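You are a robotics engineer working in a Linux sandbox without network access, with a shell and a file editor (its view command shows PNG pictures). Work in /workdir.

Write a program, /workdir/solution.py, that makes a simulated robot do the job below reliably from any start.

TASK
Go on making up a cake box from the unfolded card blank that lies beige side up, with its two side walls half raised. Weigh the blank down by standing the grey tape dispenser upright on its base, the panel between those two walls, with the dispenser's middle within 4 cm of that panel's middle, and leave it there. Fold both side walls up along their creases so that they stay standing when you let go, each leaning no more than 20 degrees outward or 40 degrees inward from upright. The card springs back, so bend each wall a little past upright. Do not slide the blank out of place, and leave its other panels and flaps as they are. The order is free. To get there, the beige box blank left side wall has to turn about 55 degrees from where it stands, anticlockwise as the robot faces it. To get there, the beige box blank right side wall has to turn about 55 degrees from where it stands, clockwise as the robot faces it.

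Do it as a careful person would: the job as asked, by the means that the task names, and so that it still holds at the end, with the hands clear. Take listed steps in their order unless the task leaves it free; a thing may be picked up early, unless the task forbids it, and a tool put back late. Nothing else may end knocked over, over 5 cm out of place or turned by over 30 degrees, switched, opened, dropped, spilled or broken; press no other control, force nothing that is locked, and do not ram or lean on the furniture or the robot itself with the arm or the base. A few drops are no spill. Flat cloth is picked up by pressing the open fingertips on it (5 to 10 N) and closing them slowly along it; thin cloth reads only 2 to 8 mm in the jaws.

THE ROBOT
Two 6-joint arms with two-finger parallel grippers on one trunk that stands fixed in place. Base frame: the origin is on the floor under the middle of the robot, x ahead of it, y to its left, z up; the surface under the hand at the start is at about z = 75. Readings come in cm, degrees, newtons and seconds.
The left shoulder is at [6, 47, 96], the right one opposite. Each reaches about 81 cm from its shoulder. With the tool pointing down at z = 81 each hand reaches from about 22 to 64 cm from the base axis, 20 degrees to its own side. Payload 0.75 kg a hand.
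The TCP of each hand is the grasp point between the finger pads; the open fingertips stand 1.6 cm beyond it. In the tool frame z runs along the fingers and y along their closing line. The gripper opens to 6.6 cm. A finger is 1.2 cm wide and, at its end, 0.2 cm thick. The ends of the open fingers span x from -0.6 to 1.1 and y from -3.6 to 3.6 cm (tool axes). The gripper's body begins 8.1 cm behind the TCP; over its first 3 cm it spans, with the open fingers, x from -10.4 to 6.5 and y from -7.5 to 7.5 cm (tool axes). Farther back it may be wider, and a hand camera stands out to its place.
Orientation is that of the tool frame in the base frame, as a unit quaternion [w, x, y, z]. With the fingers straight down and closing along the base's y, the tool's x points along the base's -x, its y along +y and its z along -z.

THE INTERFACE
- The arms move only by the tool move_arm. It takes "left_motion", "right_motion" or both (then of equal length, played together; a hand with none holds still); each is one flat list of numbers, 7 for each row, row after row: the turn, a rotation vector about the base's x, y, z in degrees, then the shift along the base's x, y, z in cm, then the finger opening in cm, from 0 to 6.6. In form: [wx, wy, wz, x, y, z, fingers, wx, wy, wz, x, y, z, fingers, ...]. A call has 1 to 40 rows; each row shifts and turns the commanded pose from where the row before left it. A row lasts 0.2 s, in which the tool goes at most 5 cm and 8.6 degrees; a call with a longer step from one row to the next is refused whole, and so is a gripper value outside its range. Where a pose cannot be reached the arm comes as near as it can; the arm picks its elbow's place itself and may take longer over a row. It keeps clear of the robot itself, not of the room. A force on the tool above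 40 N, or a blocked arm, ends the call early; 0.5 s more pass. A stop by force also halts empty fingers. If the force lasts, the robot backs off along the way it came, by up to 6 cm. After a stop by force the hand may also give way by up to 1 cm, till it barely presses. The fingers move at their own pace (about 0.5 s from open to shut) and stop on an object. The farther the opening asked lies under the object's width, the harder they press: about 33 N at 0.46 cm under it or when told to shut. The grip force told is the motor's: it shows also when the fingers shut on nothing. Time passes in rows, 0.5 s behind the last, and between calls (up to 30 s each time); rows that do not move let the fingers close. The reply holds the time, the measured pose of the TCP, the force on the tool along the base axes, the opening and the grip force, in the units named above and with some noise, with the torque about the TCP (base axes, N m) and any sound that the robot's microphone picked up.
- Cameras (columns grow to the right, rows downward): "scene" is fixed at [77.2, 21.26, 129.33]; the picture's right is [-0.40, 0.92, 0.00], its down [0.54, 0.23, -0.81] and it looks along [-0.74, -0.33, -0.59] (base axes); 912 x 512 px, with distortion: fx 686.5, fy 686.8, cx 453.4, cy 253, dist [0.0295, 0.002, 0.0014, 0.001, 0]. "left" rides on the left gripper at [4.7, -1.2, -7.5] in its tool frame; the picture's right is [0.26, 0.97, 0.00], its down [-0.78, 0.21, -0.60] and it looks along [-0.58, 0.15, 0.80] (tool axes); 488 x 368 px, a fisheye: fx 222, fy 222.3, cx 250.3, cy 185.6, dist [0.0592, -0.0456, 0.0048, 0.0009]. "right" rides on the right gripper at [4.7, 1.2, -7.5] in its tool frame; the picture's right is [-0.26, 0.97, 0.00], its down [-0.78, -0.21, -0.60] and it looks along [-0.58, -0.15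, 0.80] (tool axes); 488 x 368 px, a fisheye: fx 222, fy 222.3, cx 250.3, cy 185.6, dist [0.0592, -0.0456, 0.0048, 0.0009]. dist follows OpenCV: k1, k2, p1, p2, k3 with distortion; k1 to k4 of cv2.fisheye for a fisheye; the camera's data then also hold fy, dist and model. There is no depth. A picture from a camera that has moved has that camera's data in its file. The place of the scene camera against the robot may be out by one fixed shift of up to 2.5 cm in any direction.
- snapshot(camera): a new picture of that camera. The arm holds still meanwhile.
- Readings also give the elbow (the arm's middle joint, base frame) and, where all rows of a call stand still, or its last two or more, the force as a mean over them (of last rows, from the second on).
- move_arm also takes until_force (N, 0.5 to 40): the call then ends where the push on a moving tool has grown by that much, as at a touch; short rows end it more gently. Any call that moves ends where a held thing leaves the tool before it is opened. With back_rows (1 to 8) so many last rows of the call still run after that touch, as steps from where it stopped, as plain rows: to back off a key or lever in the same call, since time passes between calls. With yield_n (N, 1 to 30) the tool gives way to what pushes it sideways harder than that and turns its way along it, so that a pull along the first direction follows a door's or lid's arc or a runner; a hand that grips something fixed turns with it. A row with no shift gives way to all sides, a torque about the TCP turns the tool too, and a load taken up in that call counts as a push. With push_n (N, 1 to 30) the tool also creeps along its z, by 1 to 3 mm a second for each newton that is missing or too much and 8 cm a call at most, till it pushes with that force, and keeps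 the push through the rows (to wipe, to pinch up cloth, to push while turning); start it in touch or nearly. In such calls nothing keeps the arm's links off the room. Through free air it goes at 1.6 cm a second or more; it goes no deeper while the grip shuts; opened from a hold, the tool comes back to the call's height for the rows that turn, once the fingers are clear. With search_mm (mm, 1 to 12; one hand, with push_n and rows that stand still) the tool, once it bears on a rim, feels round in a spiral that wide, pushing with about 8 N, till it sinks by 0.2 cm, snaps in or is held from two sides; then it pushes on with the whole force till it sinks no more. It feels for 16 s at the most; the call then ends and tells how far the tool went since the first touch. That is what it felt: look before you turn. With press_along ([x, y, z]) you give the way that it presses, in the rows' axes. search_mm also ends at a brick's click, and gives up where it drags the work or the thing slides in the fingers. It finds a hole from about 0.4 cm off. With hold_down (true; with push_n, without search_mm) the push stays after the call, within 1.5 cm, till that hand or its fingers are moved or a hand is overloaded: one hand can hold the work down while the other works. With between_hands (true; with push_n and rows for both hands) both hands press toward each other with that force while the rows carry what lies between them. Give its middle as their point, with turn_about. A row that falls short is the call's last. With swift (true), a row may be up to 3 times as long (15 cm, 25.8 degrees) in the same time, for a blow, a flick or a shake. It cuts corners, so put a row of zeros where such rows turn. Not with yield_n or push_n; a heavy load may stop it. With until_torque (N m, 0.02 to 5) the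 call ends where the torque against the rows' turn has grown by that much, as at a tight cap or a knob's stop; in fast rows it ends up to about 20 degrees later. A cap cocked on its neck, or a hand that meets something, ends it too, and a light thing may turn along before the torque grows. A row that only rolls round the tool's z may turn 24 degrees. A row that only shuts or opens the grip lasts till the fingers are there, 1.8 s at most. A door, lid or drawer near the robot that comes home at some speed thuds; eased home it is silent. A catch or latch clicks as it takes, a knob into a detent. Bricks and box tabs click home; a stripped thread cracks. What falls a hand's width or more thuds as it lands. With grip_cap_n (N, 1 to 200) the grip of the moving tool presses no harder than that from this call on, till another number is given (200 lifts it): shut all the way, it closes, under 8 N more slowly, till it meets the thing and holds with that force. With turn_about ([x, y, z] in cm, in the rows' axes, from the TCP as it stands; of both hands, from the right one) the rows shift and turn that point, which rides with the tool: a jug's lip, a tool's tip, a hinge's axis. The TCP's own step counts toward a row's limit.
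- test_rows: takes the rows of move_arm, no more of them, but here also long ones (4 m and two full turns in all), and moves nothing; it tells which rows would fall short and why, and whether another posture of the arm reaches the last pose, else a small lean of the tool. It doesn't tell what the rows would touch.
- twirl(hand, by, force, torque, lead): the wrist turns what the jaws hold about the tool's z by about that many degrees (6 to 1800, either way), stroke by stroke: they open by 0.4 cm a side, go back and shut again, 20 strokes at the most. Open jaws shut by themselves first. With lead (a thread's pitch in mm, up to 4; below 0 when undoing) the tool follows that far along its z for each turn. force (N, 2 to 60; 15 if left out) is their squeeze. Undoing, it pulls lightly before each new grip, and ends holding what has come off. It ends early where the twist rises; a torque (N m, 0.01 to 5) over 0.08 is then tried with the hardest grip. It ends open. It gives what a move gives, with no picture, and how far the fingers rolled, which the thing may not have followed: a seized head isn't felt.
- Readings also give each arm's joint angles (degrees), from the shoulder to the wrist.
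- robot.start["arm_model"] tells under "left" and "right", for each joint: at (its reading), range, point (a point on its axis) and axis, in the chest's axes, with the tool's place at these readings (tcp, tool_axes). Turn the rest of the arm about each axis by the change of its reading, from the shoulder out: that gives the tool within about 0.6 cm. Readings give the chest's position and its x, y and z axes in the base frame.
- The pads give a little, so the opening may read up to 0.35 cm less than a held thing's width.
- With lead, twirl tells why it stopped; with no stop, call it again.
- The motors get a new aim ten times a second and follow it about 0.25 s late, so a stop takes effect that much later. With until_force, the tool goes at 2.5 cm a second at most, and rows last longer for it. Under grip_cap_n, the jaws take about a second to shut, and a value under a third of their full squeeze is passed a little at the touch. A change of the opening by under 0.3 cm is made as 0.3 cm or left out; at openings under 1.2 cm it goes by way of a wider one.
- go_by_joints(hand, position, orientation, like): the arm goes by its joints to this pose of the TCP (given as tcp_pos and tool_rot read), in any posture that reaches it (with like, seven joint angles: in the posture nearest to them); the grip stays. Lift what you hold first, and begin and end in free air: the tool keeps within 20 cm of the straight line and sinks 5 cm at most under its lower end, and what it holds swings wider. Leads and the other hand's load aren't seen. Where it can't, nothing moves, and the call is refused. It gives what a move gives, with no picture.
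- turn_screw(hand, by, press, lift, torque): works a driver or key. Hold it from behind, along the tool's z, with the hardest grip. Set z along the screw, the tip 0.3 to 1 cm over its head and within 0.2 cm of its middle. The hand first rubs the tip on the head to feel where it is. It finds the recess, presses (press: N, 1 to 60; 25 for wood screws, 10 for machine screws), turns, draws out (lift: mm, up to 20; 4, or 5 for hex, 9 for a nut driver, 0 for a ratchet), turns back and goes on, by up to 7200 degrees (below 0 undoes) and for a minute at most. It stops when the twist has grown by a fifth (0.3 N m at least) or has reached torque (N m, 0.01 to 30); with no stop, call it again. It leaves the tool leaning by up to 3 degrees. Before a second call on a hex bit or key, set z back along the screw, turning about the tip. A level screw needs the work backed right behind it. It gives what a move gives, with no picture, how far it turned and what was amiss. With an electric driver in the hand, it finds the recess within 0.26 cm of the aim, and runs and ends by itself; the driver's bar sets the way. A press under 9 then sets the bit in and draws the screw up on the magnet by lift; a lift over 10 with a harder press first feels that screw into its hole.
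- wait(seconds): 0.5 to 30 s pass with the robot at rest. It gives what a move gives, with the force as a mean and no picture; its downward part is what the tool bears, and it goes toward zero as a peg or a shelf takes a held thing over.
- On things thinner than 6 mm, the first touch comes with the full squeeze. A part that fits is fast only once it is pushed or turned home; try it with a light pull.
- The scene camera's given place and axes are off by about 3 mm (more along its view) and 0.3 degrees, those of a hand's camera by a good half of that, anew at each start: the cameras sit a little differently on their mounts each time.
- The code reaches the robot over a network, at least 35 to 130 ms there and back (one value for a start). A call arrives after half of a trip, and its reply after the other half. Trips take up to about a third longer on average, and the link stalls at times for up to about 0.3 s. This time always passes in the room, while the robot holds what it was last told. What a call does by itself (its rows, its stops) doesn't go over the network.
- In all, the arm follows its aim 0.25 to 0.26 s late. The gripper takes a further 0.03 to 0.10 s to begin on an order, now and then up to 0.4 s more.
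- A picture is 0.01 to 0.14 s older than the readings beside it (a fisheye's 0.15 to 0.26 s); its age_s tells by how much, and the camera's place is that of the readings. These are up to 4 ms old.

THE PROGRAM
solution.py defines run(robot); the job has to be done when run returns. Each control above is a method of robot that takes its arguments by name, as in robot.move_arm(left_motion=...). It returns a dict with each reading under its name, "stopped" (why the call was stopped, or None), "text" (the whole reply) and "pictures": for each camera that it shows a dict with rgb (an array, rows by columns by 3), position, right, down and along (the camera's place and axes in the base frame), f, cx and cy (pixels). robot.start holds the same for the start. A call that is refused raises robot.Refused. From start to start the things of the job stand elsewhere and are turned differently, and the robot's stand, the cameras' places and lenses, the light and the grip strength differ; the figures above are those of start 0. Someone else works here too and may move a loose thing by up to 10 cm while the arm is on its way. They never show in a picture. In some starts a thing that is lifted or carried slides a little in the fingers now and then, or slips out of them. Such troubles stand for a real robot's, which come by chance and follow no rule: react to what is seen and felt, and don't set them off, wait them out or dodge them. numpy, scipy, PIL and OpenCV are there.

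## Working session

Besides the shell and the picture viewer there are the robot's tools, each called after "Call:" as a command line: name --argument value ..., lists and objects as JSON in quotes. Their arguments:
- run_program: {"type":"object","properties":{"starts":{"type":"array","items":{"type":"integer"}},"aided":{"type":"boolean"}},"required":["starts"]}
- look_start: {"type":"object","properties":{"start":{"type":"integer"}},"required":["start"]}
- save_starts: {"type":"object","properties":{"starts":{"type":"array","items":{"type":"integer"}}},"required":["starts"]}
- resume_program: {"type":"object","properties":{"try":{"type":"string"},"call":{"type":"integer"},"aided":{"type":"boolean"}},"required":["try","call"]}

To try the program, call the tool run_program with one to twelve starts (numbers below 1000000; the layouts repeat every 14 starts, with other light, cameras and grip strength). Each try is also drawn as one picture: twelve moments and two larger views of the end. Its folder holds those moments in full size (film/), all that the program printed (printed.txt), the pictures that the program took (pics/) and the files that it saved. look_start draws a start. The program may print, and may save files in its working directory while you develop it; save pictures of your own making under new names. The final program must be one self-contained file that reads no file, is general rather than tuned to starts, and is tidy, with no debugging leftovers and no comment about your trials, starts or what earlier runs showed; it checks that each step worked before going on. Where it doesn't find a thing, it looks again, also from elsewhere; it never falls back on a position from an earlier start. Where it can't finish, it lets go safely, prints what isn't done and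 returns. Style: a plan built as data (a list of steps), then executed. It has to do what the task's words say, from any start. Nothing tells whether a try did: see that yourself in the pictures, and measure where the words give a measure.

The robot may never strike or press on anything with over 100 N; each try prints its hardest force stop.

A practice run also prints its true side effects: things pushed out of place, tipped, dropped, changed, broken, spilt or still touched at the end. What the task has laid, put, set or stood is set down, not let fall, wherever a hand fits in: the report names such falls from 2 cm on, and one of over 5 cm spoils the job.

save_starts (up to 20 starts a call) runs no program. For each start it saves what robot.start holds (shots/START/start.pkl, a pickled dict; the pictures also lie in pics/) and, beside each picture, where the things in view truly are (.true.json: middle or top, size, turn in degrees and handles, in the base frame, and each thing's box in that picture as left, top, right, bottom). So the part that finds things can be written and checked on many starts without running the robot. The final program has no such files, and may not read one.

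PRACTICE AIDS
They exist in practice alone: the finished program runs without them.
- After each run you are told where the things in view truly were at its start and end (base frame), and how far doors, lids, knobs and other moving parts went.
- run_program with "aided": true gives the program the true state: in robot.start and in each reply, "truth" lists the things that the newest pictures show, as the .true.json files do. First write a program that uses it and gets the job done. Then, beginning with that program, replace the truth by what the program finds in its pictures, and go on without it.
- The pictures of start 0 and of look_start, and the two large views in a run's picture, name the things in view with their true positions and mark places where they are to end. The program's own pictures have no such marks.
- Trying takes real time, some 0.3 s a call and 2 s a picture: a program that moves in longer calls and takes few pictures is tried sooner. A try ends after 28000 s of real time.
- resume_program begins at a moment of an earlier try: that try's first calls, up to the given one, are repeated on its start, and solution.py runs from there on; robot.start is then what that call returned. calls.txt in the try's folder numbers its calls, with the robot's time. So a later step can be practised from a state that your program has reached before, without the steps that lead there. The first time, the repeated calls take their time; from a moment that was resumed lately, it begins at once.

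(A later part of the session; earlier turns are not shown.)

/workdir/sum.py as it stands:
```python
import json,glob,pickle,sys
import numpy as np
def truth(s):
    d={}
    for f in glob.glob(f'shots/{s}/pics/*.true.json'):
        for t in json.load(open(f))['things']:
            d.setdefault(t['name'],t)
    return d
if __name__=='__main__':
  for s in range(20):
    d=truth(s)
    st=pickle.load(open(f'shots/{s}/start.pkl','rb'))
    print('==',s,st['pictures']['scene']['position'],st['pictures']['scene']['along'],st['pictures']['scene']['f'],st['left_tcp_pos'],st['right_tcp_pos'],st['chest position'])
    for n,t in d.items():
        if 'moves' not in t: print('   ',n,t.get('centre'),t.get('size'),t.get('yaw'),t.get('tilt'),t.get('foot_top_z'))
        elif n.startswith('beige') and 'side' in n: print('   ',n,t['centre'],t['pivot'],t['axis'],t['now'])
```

View /workdir/v/sc0.png

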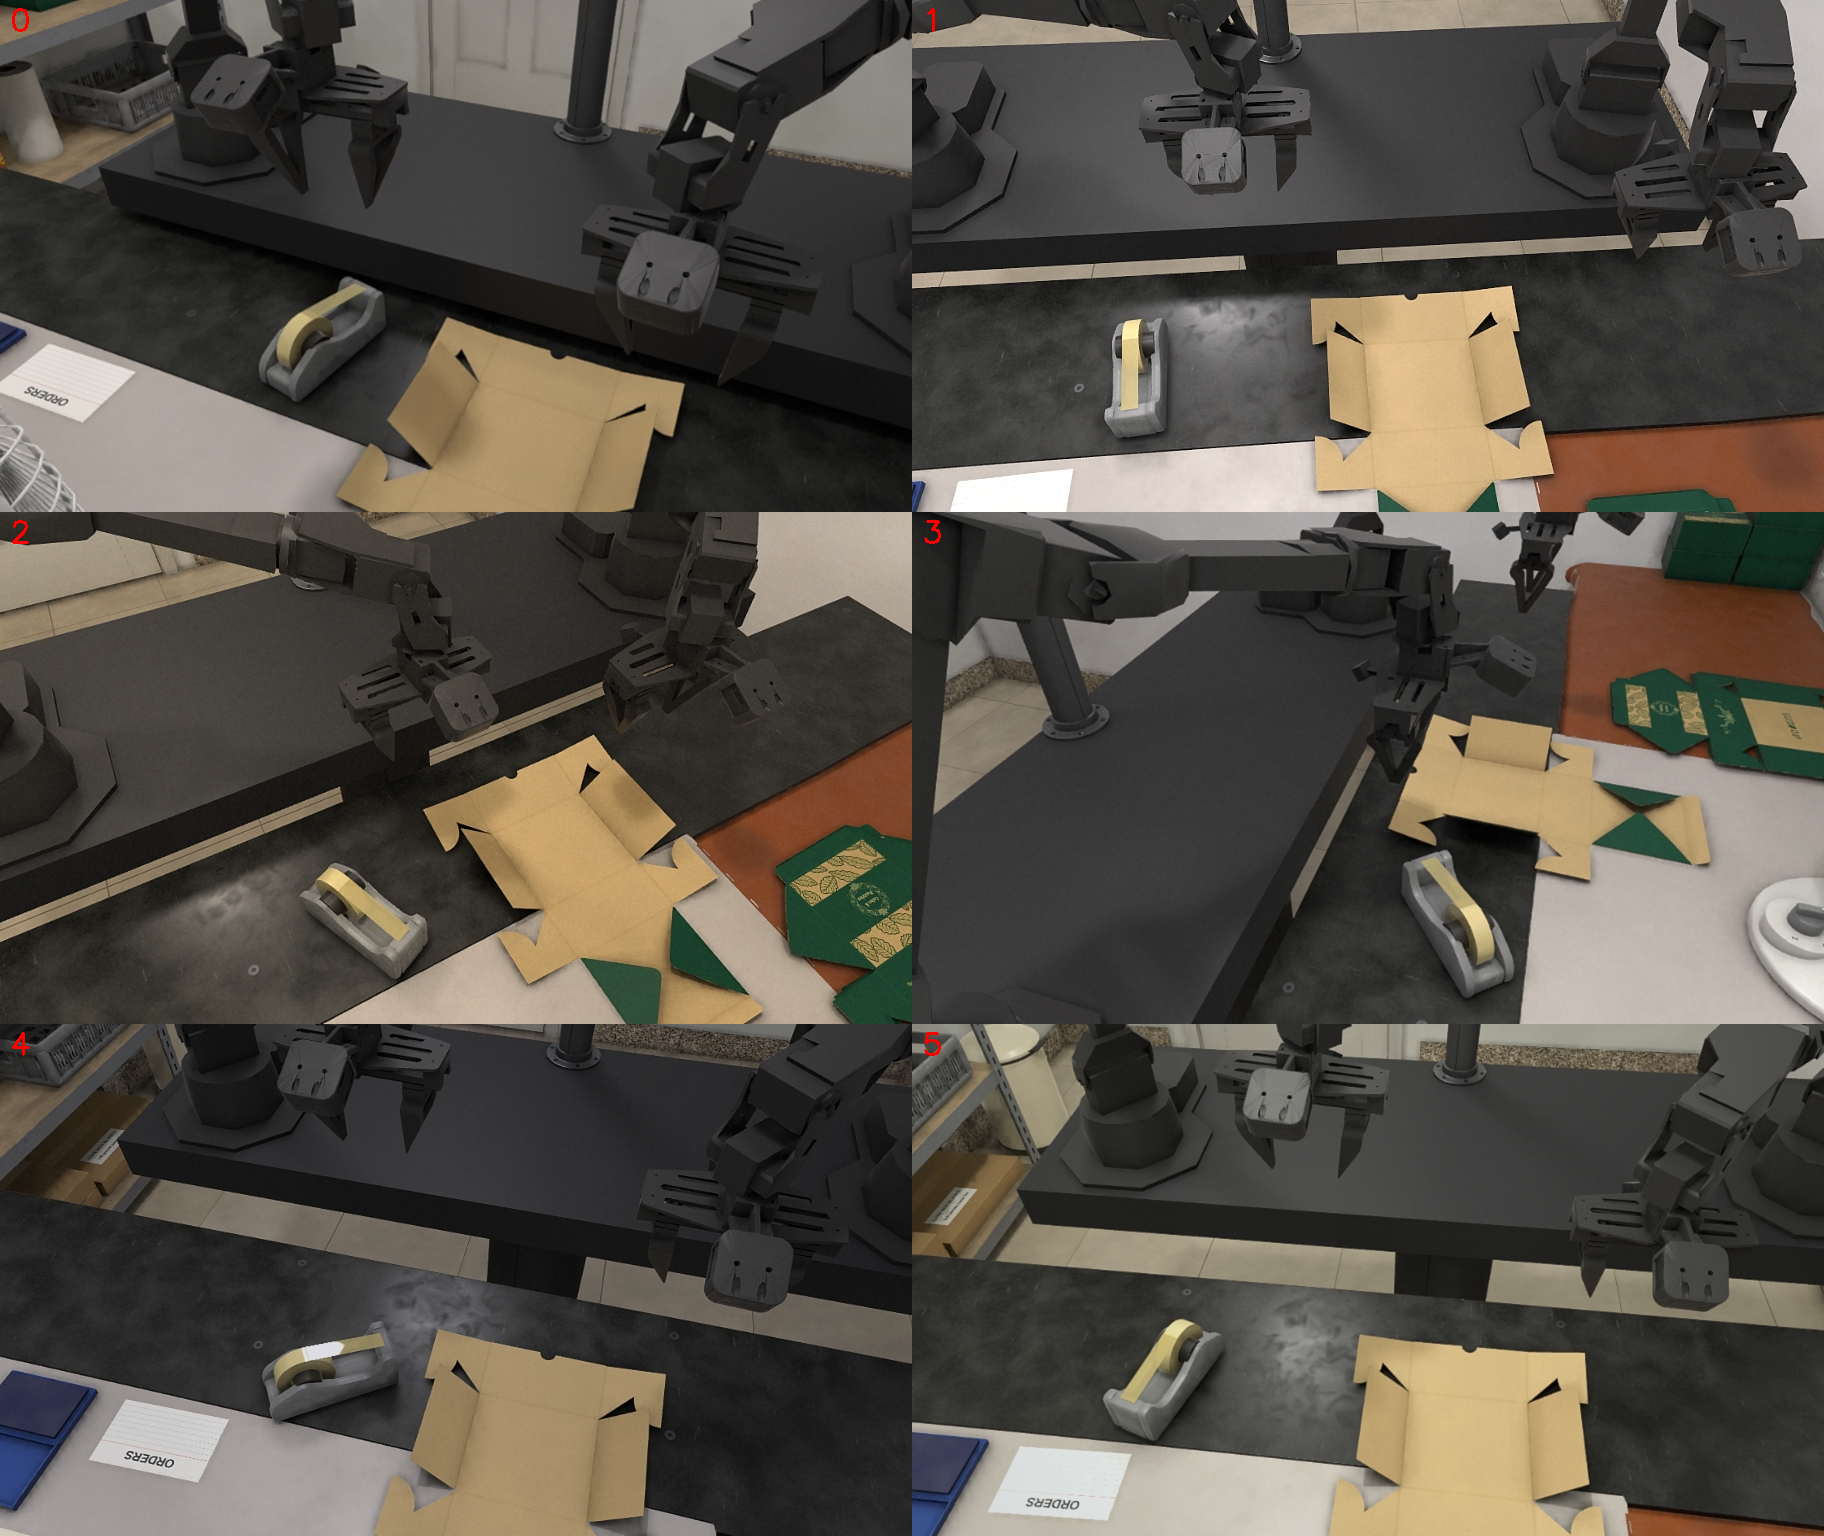

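View /workdir/v/sc1.png

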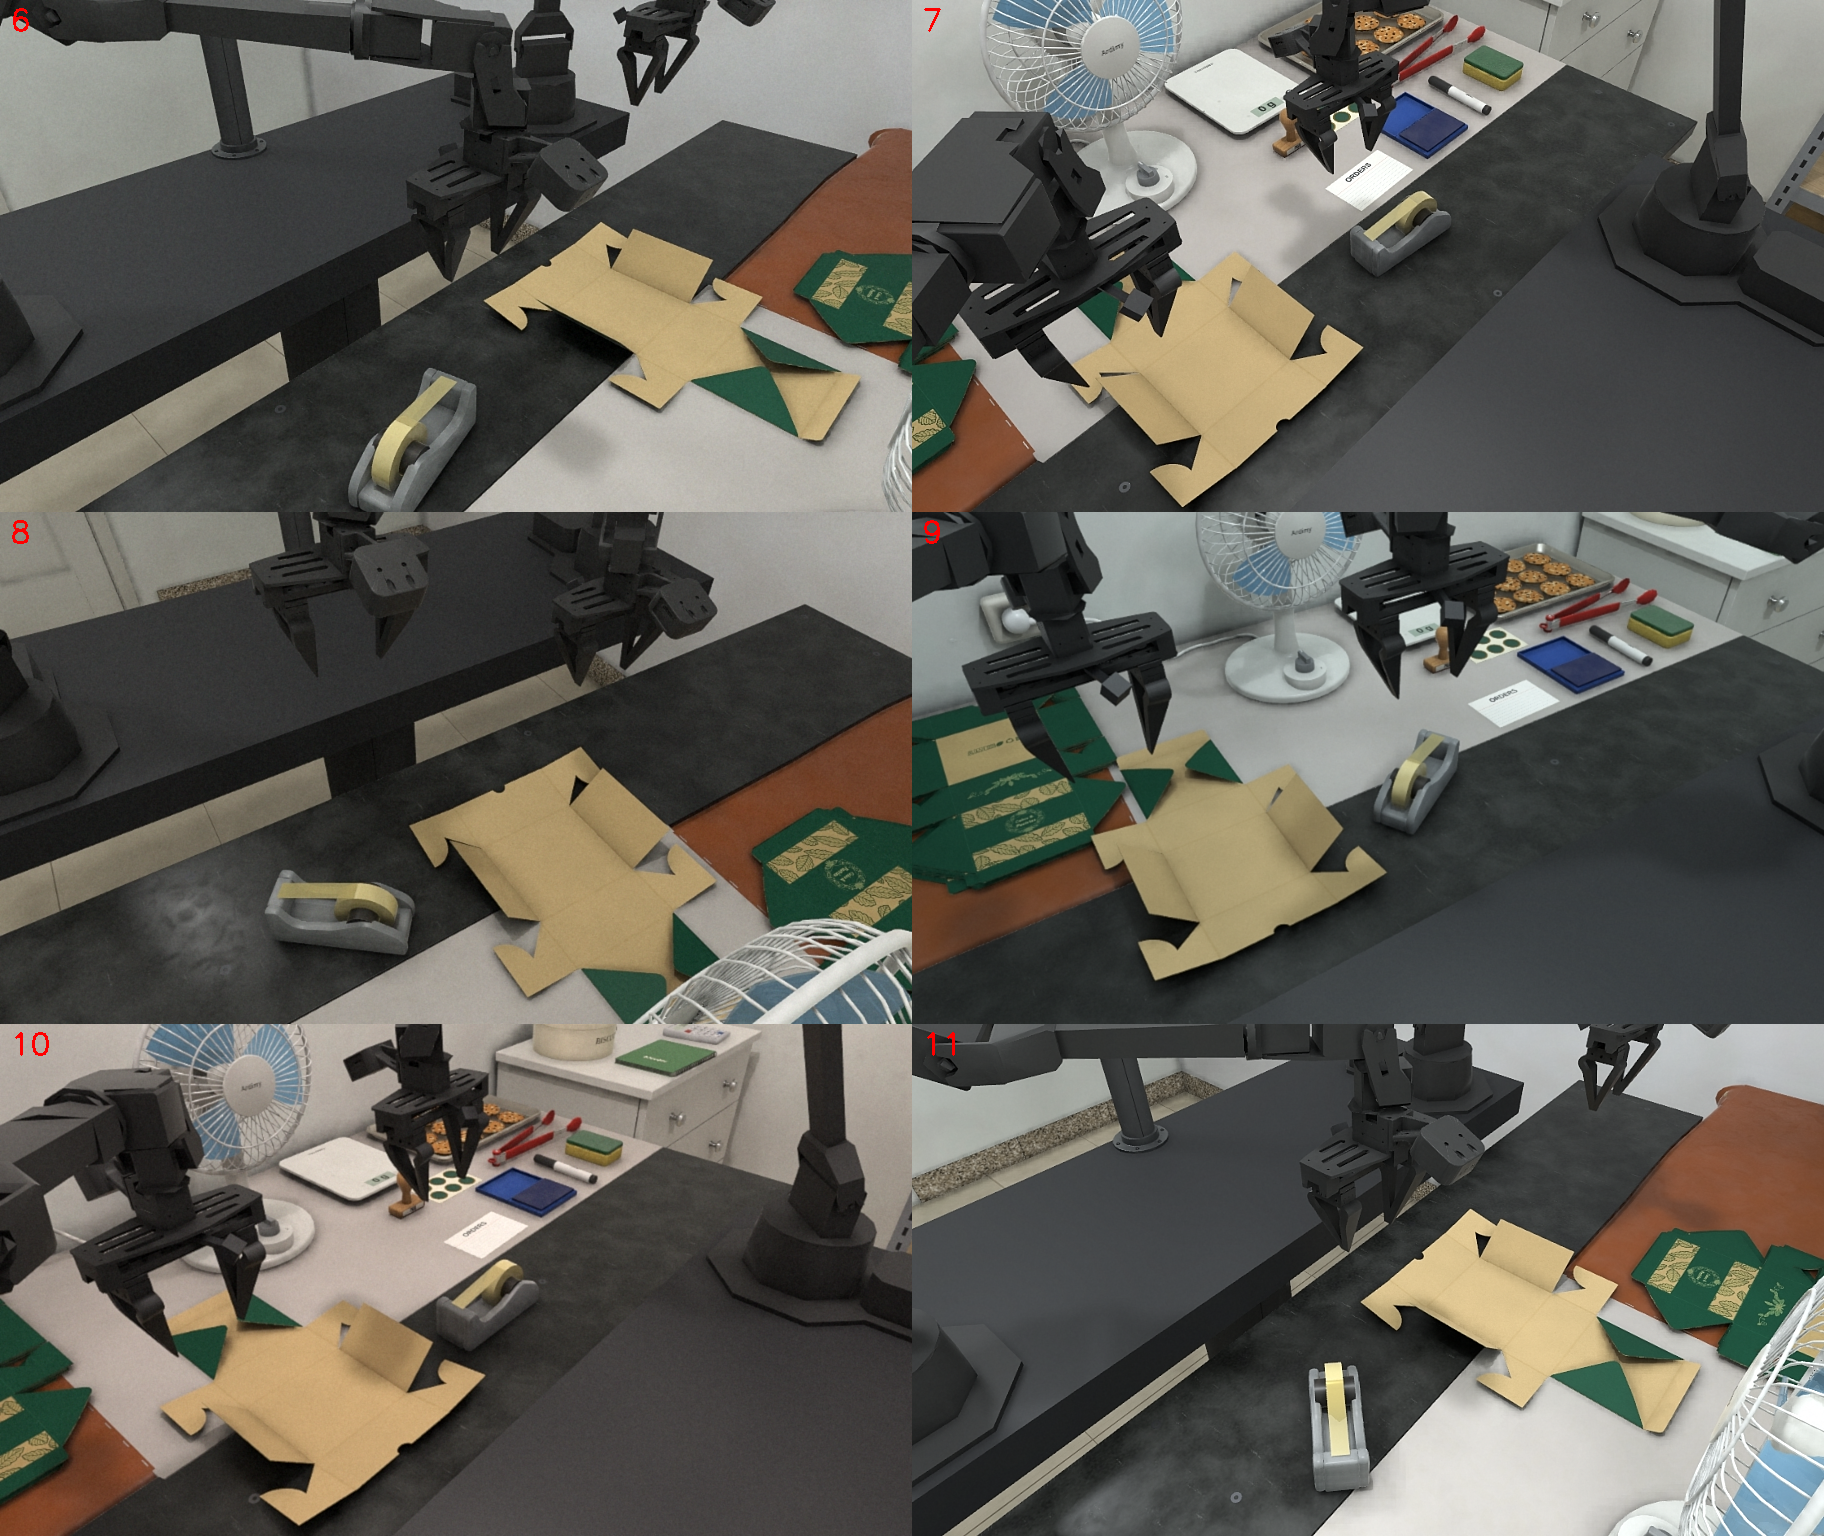

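View /workdir/v/sc2.png

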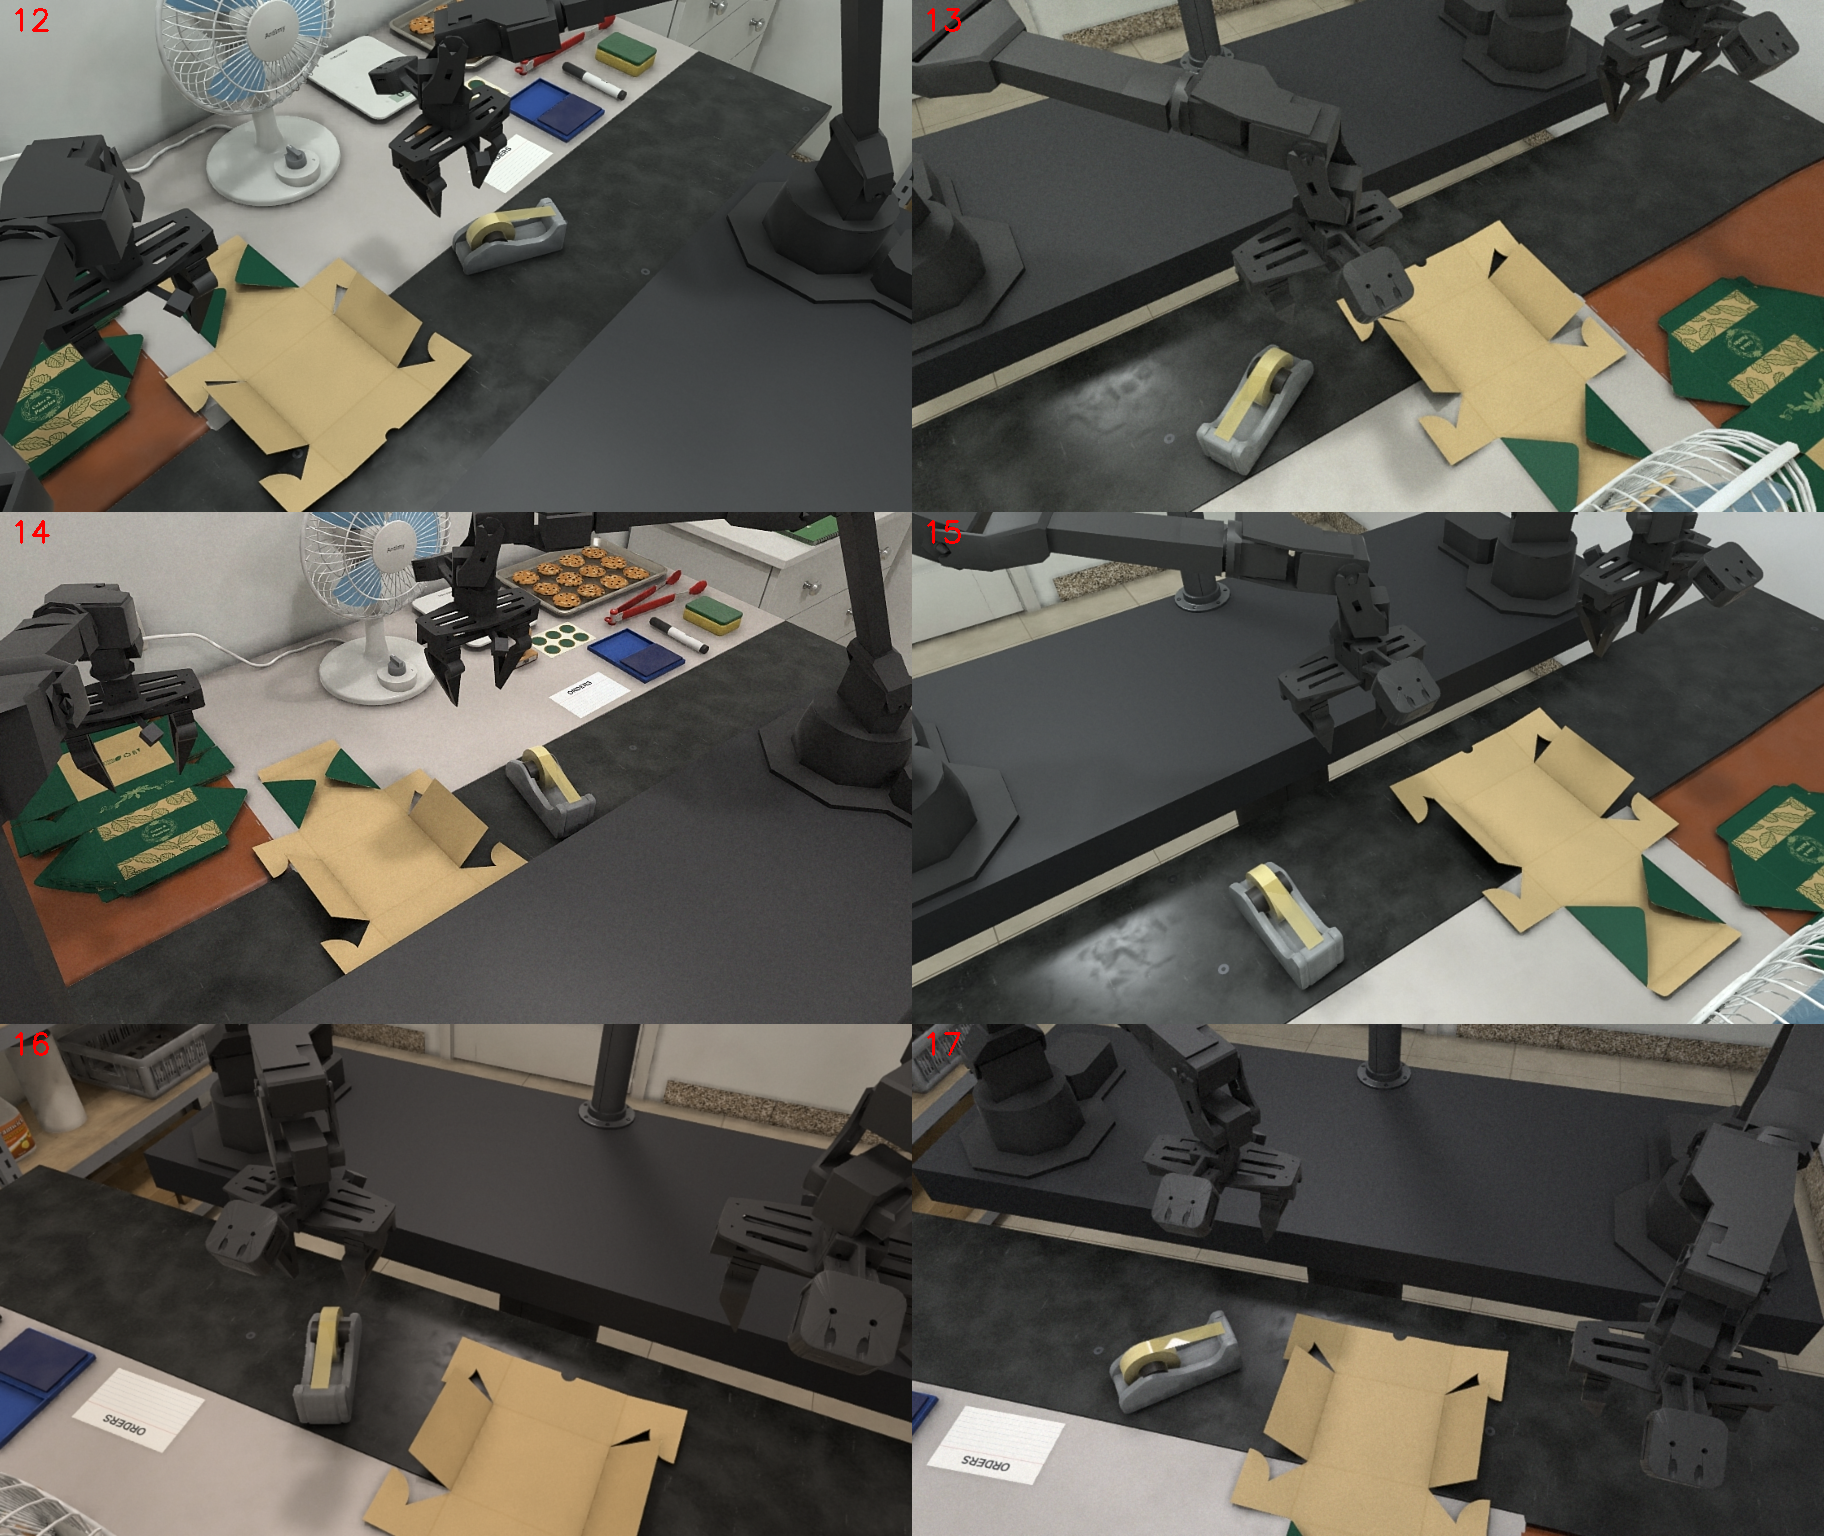

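```bash
cd /workdir; cat > util.py <<'E'
import json,glob,pickle,cv2,numpy as np
from sum import truth
def start(s): return pickle.load(open(f'shots/{s}/start.pkl','rb'))
def proj(c,P):
    P=np.asarray(P,float); d=P-np.asarray(c['position'])
    x,y,z=d@np.asarray(c['right']),d@np.asarray(c['down']),d@np.asarray(c['along'])
    k=c['dist']
    if c['model']=='fisheye':
        r=np.hypot(x,y)+1e-9; t=np.arctan2(r,z); td=t*(1+k[0]*t**2+k[1]*t**4+k[2]*t**6+k[3]*t**8)
        u,v=td*x/r,td*y/r
    else:
        x,y=x/z,y/z; r2=x*x+y*y; g=1+k[0]*r2+k[1]*r2**2+k[4]*r2**3
        u=x*g+2*k[2]*x*y+k[3]*(r2+2*x*x); v=y*g+k[2]*(r2+2*y*y)+2*k[3]*x*y
    return np.stack([c['f']*u+c['cx'],c['fy']*v+c['cy']],-1)
E
python3 -c "
from util import *
T=[]
for s in [0,1,2,3,4,5,6,8,11,13,15,17]:
    c=start(s)['pictures']['scene']; t=truth(s)['tape dispenser']
    a=np.radians(t['yaw']); R=np.array([[np.cos(a),-np.sin(a),0],[np.sin(a),np.cos(a),0],[0,0,1]])
    C=np.array([[x,y,z] for z in(-3.6,) for x,y in((7.5,2.9),(7.5,-2.9),(-7.5,-2.9),(-7.5,2.9))])@R.T+t['centre']
    p=proj(c,C); m=proj(c,t['centre']); k=2.5
    M=np.array([[k,0,225-k*m[0]],[0,k,200-k*m[1]]])
    im=cv2.warpAffine(c['rgb'][...,::-1],M,(450,400),flags=cv2.INTER_CUBIC)
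    q=(p*k+M[:,2]).round().astype(np.int32)
    cv2.polylines(im,[q],True,(0,255,0),1); cv2.line(im,tuple(q[0]),tuple(q[1]),(0,0,255),1)
    cv2.putText(im,str(s),(10,30),0,1,(0,0,255),2)
    T.append(im)
cv2.imwrite('v/a.png',np.vstack([np.hstack(T[i:i+4]) for i in (0,4,8)]))
T=[]
for s in [2,4,6]:
  for h in ('right','left'): T.append(start(s)['pictures'][h]['rgb'][...,::-1])
cv2.imwrite('v/b.png',np.hstack([np.vstack(T[i:i+2]) for i in (0,2,4)]))
"
```

```text
(no output)
```

View /workdir/v/a.png

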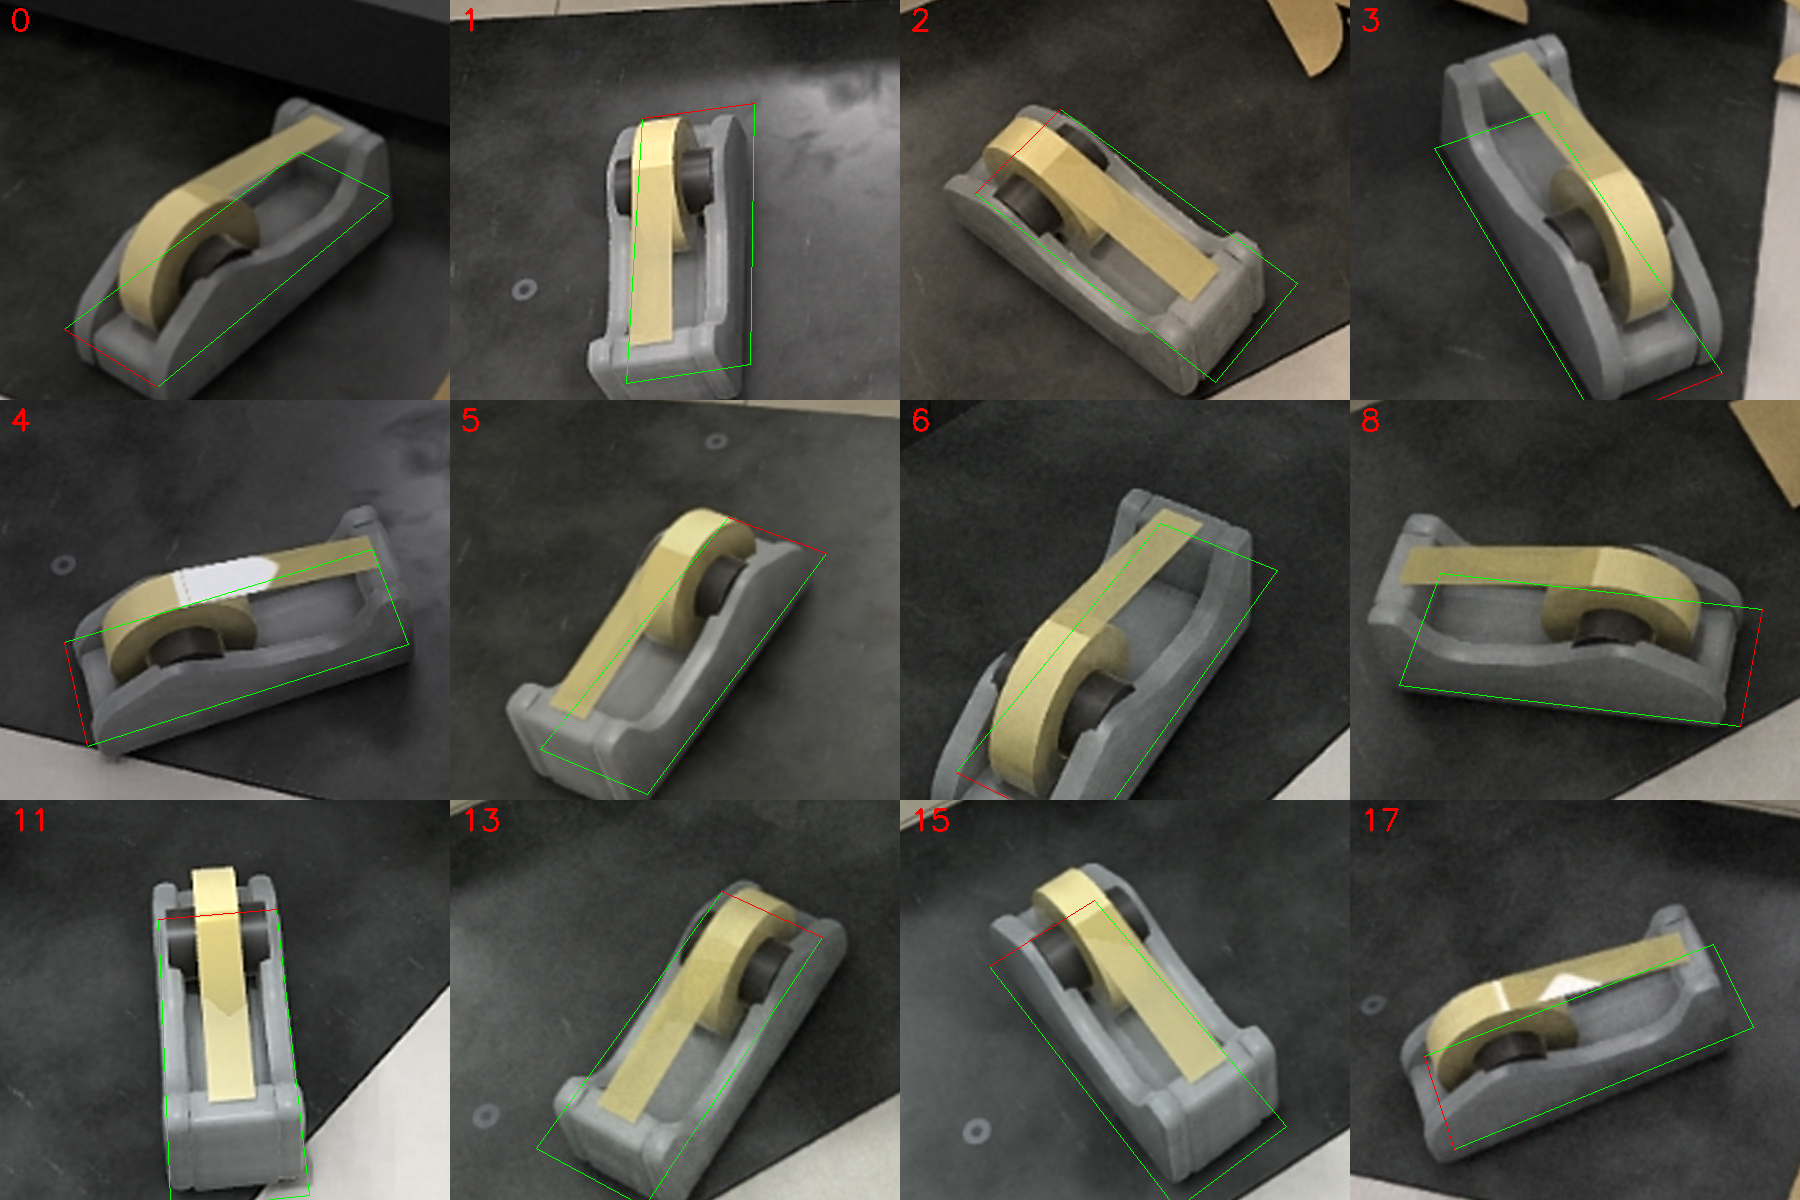

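View /workdir/v/b.png

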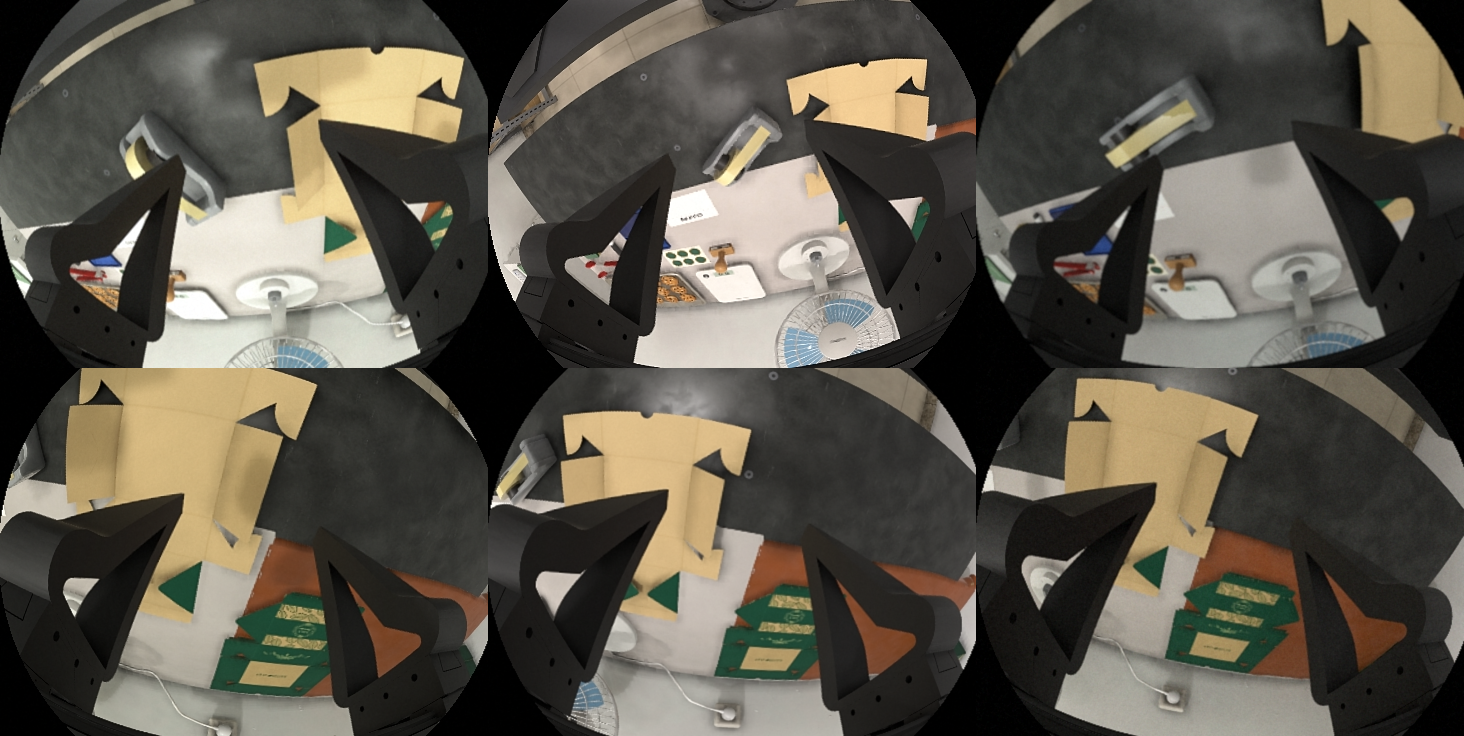

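```bash
cd /workdir; python3 -c "
from util import *
import collections
A=collections.defaultdict(list)
for s in range(20):
    d=truth(s); c=np.array(d['beige box blank']['centre'])
    for n,t in d.items():
        if n.startswith('beige') and 'now' in t: A[n].append((t['now'],tuple((np.array(t['pivot'])-c).round(1)),tuple((np.array(t['centre'])-c).round(1))))
for n,v in A.items(): print(n,sorted(set(x[0] for x in v)),np.mean([x[1] for x in v],0).round(2),np.mean([x[2] for x in v],0).round(2))
print(set(n for s in range(20) for n in truth(s) if 'blank' not in n))
T=[]
for s in [15,1]:
    c=start(s)['pictures']['scene']; o=np.array(truth(s)['beige box blank']['centre'])
    k=25
    X,Y=np.meshgrid(np.arange(-16,30,1/k),np.arange(-17,17,1/k),indexing='ij')
    p=proj(c,np.stack([X,Y,0*X+.1],-1)+o).astype(np.float32)
    im=cv2.remap(c['rgb'][...,::-1],p[...,0],p[...,1],cv2.INTER_CUBIC)
    for x in range(-15,30,5):
      for y in range(-15,17,5): cv2.drawMarker(im,((y+17)*k,(x+16)*k),(255,0,0),cv2.MARKER_CROSS,8)
    T.append(im)
cv2.imwrite('v/a.png',np.hstack(T))
"
```

```text
beige box blank left side wall [44.9] [ 0.  -6.9  0.1] [ 0.  -9.3  2.4]
beige box blank right side wall [44.9] [0.  6.9 0.1] [0.  9.3 2.4]
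beige box blank right back hook flap [8.6] [9.5 7.  0.1] [10.  10.4  0.6]
beige box blank right front hook flap [10.5] [-9.4  7.   0.8] [-9.8 10.4  1.4]
beige box blank back wall [-0.0] [6.1 0.  0.1] [9.42 0.   0.  ]
beige box blank front wall [11.5] [-6.1  0.   0.1] [-9.4  0.   0.7]
beige box blank right dust flap [163.6] [18.8   6.74  0.1 ] [18.8   4.65  0.7 ]
beige box blank left front hook flap [6.5] [-9.4 -7.   0.8] [ -9.9 -10.4   1.2]
beige box blank lid [-0.0] [12.8  0.   0.1] [18.8  0.   0. ]
beige box blank left back hook flap [5.6] [ 9.5 -7.   0.1] [ 10.  -10.4   0.4]
beige box blank left dust flap [163.6] [18.8  -6.77  0.1 ] [18.8 -4.7  0.7]
{'tape dispenser', 'ink pad', 'rubber stamp', 'desk fan vanes', 'desk fan speed dial', 'round sticker', 'order card'}
```

View /workdir/v/a.png

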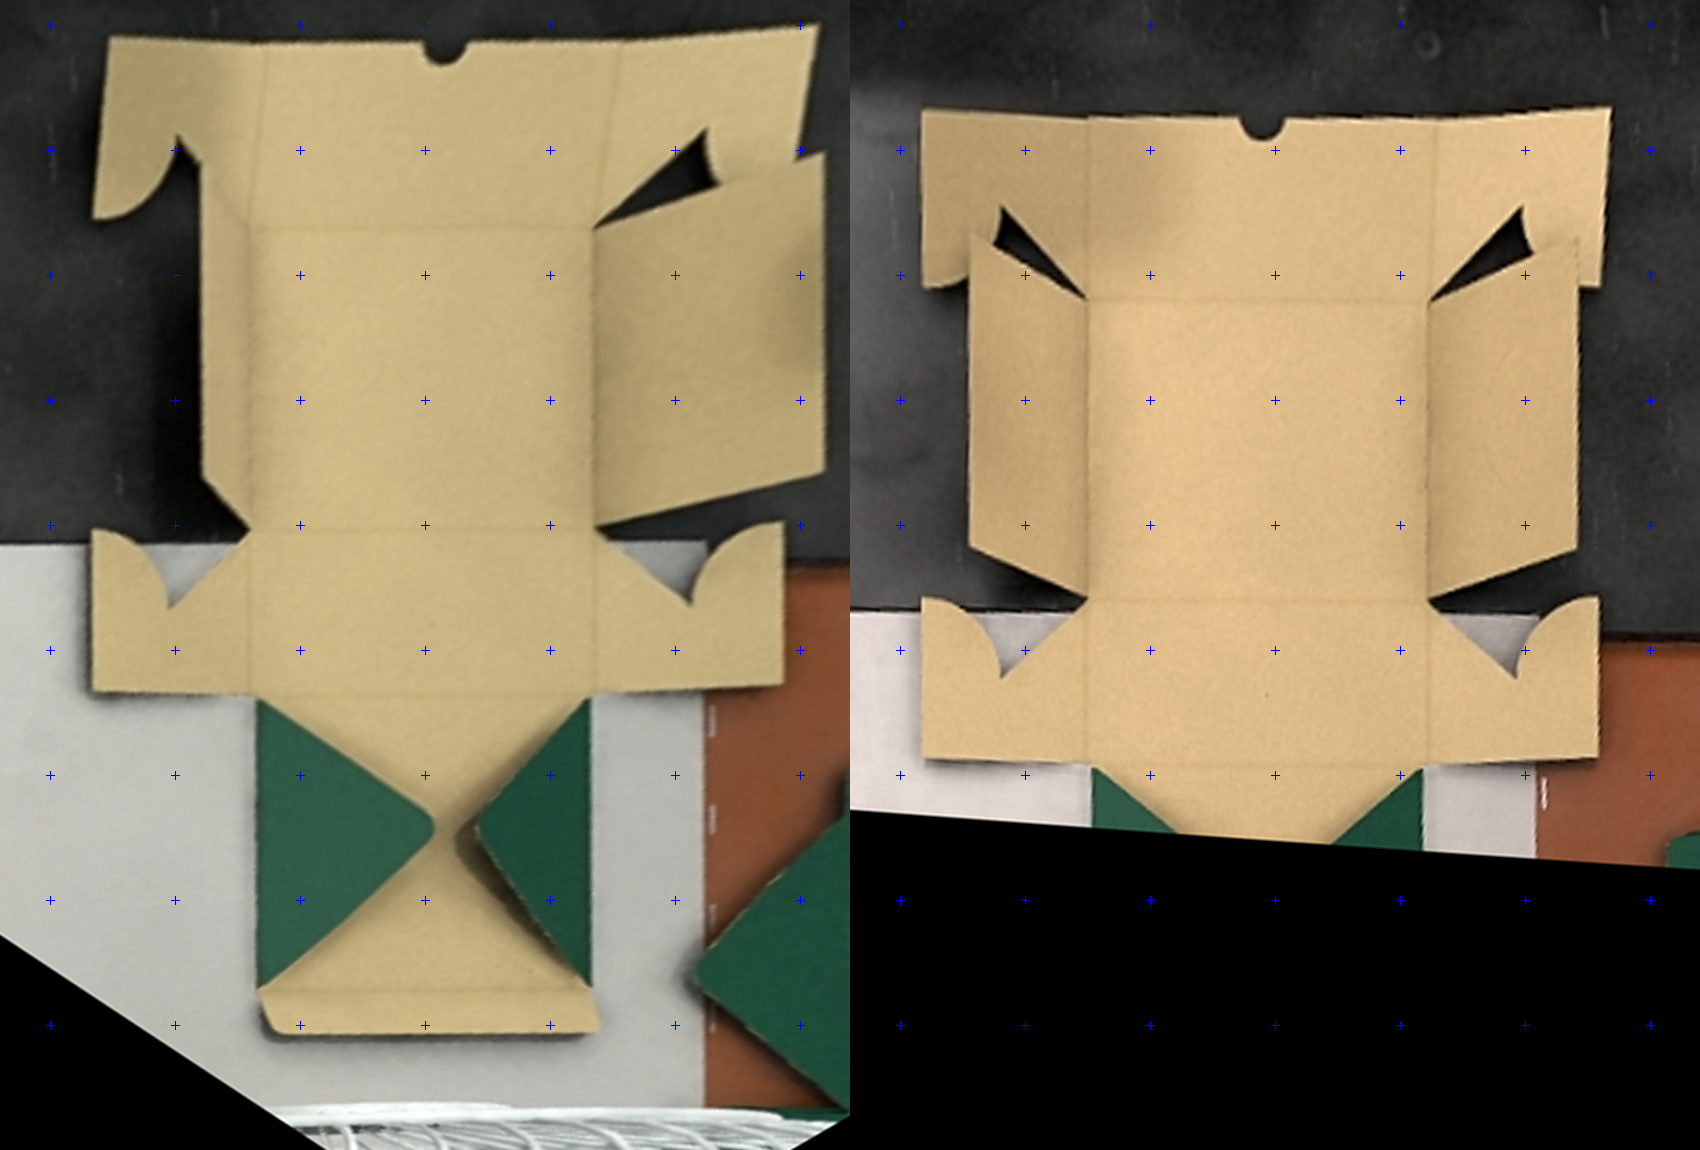

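```bash
cd /workdir; cat > exp_common.py <<'E'
import numpy as np, pickle
from scipy.spatial.transform import Rotation as Rot
LOG=[]
def tool(yaw,pitch,roll=0): return Rot.from_euler('ZYX',[yaw,-pitch,roll],degrees=True).as_matrix()@np.diag([-1.,1,-1])
class X:
    def __init__(s,robot):
        s.r=robot; s.last=robot.start; s.g={h:6.6 for h in('left','right')}
        s.cmd={h:s.pose(h) for h in s.g}; LOG.append(('start',robot.start))
    def pose(s,h):
        q=s.last[h+'_tool_rot']; return np.array(s.last[h+'_tcp_pos']),Rot.from_quat([*q[1:],q[0]]).as_matrix()
    def go(s,h,p,R=None,g=None,v=3.,w=7.,**k):
        p0,R0=s.cmd[h]; p=np.array(p,float); R=R0 if R is None else R
        if g is not None: s.g[h]=g
        rv=Rot.from_matrix(R@R0.T).as_rotvec(degrees=True); d=p-p0
        n=int(min(38,max(1,np.ceil(np.linalg.norm(d)/v),np.ceil(np.linalg.norm(rv)/w))))
        rows=[*map(float,rv/n),*map(float,d/n),s.g[h]]*n
        s.last=s.r.move_arm(**{h+'_motion':rows},**k); s.cmd[h]=(p,R); LOG.append(('move',s.last))
        pm,Rm=s.pose(h)
        print(h,'t',s.last['clock'],'cmd',p.round(1),'err',(pm-p).round(2),Rot.from_matrix(Rm@R.T).as_rotvec(degrees=True).round(1),'F',s.last[h+'_contact_force'],'w',s.last[h+'_gripper_width'],s.last[h+'_finger_force'],s.last[h+'_joint angles'],s.last['stopped'],list(s.last['pictures']))
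    def snap(s,c):
        r=s.r.snapshot(camera=c); LOG.append(('snap',r)); return r
    def save(s): pickle.dump(LOG,open('log.pkl','wb'))
E
cat exp_common.py - > solution.py <<'E'
def run(robot):
    x=X(robot); T={t['name']:t for t in robot.start['truth']}
    d=np.array(T['tape dispenser']['centre']); b=np.array(T['beige box blank']['centre']); a=(T['tape dispenser']['yaw']+90)%180-90
    try:
        x.go('right',[d[0]-4,d[1],92],tool(0,0))
        for p,y,t in [((-8,0,22),0,0),((-5,0,16),0,0),((0,14,14),-90,20),((0,14,14),-60,0),((0,-10,16),-30,20),((-8,0,22),0,0),((0,5,22),0,-20)]:
            x.go('left',b+p,tool(y,t)); r=x.snap('left')
        print(r['text'],list(r))
        x.go('left',b+(0,25,20),tool(-60,0)); x.snap('scene')
        for yy,t,back,z in [(a,0,4,92),(a,0,0,87),(a,0,0,84.5),(a,25,2,85),(a+90,0,0,87),(a+90,30,8,83),(a+90,45,12,82),(a-90,20,8,84),(a+180,0,0,86)]:
            if yy==a-90 or yy==a+180: x.go('right',[d[0],d[1],90],tool(a+30,0))
            x.go('right',[d[0]-back*np.cos(np.radians(yy)),d[1]-back*np.sin(np.radians(yy)),z],tool(yy,t)); x.snap('right')
        print(x.last['text'])
        print(robot.test_rows(right_motion=[0,0,0,20,30,0,6.6]))
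    finally: x.save()
E
```

```text
(no output)
```

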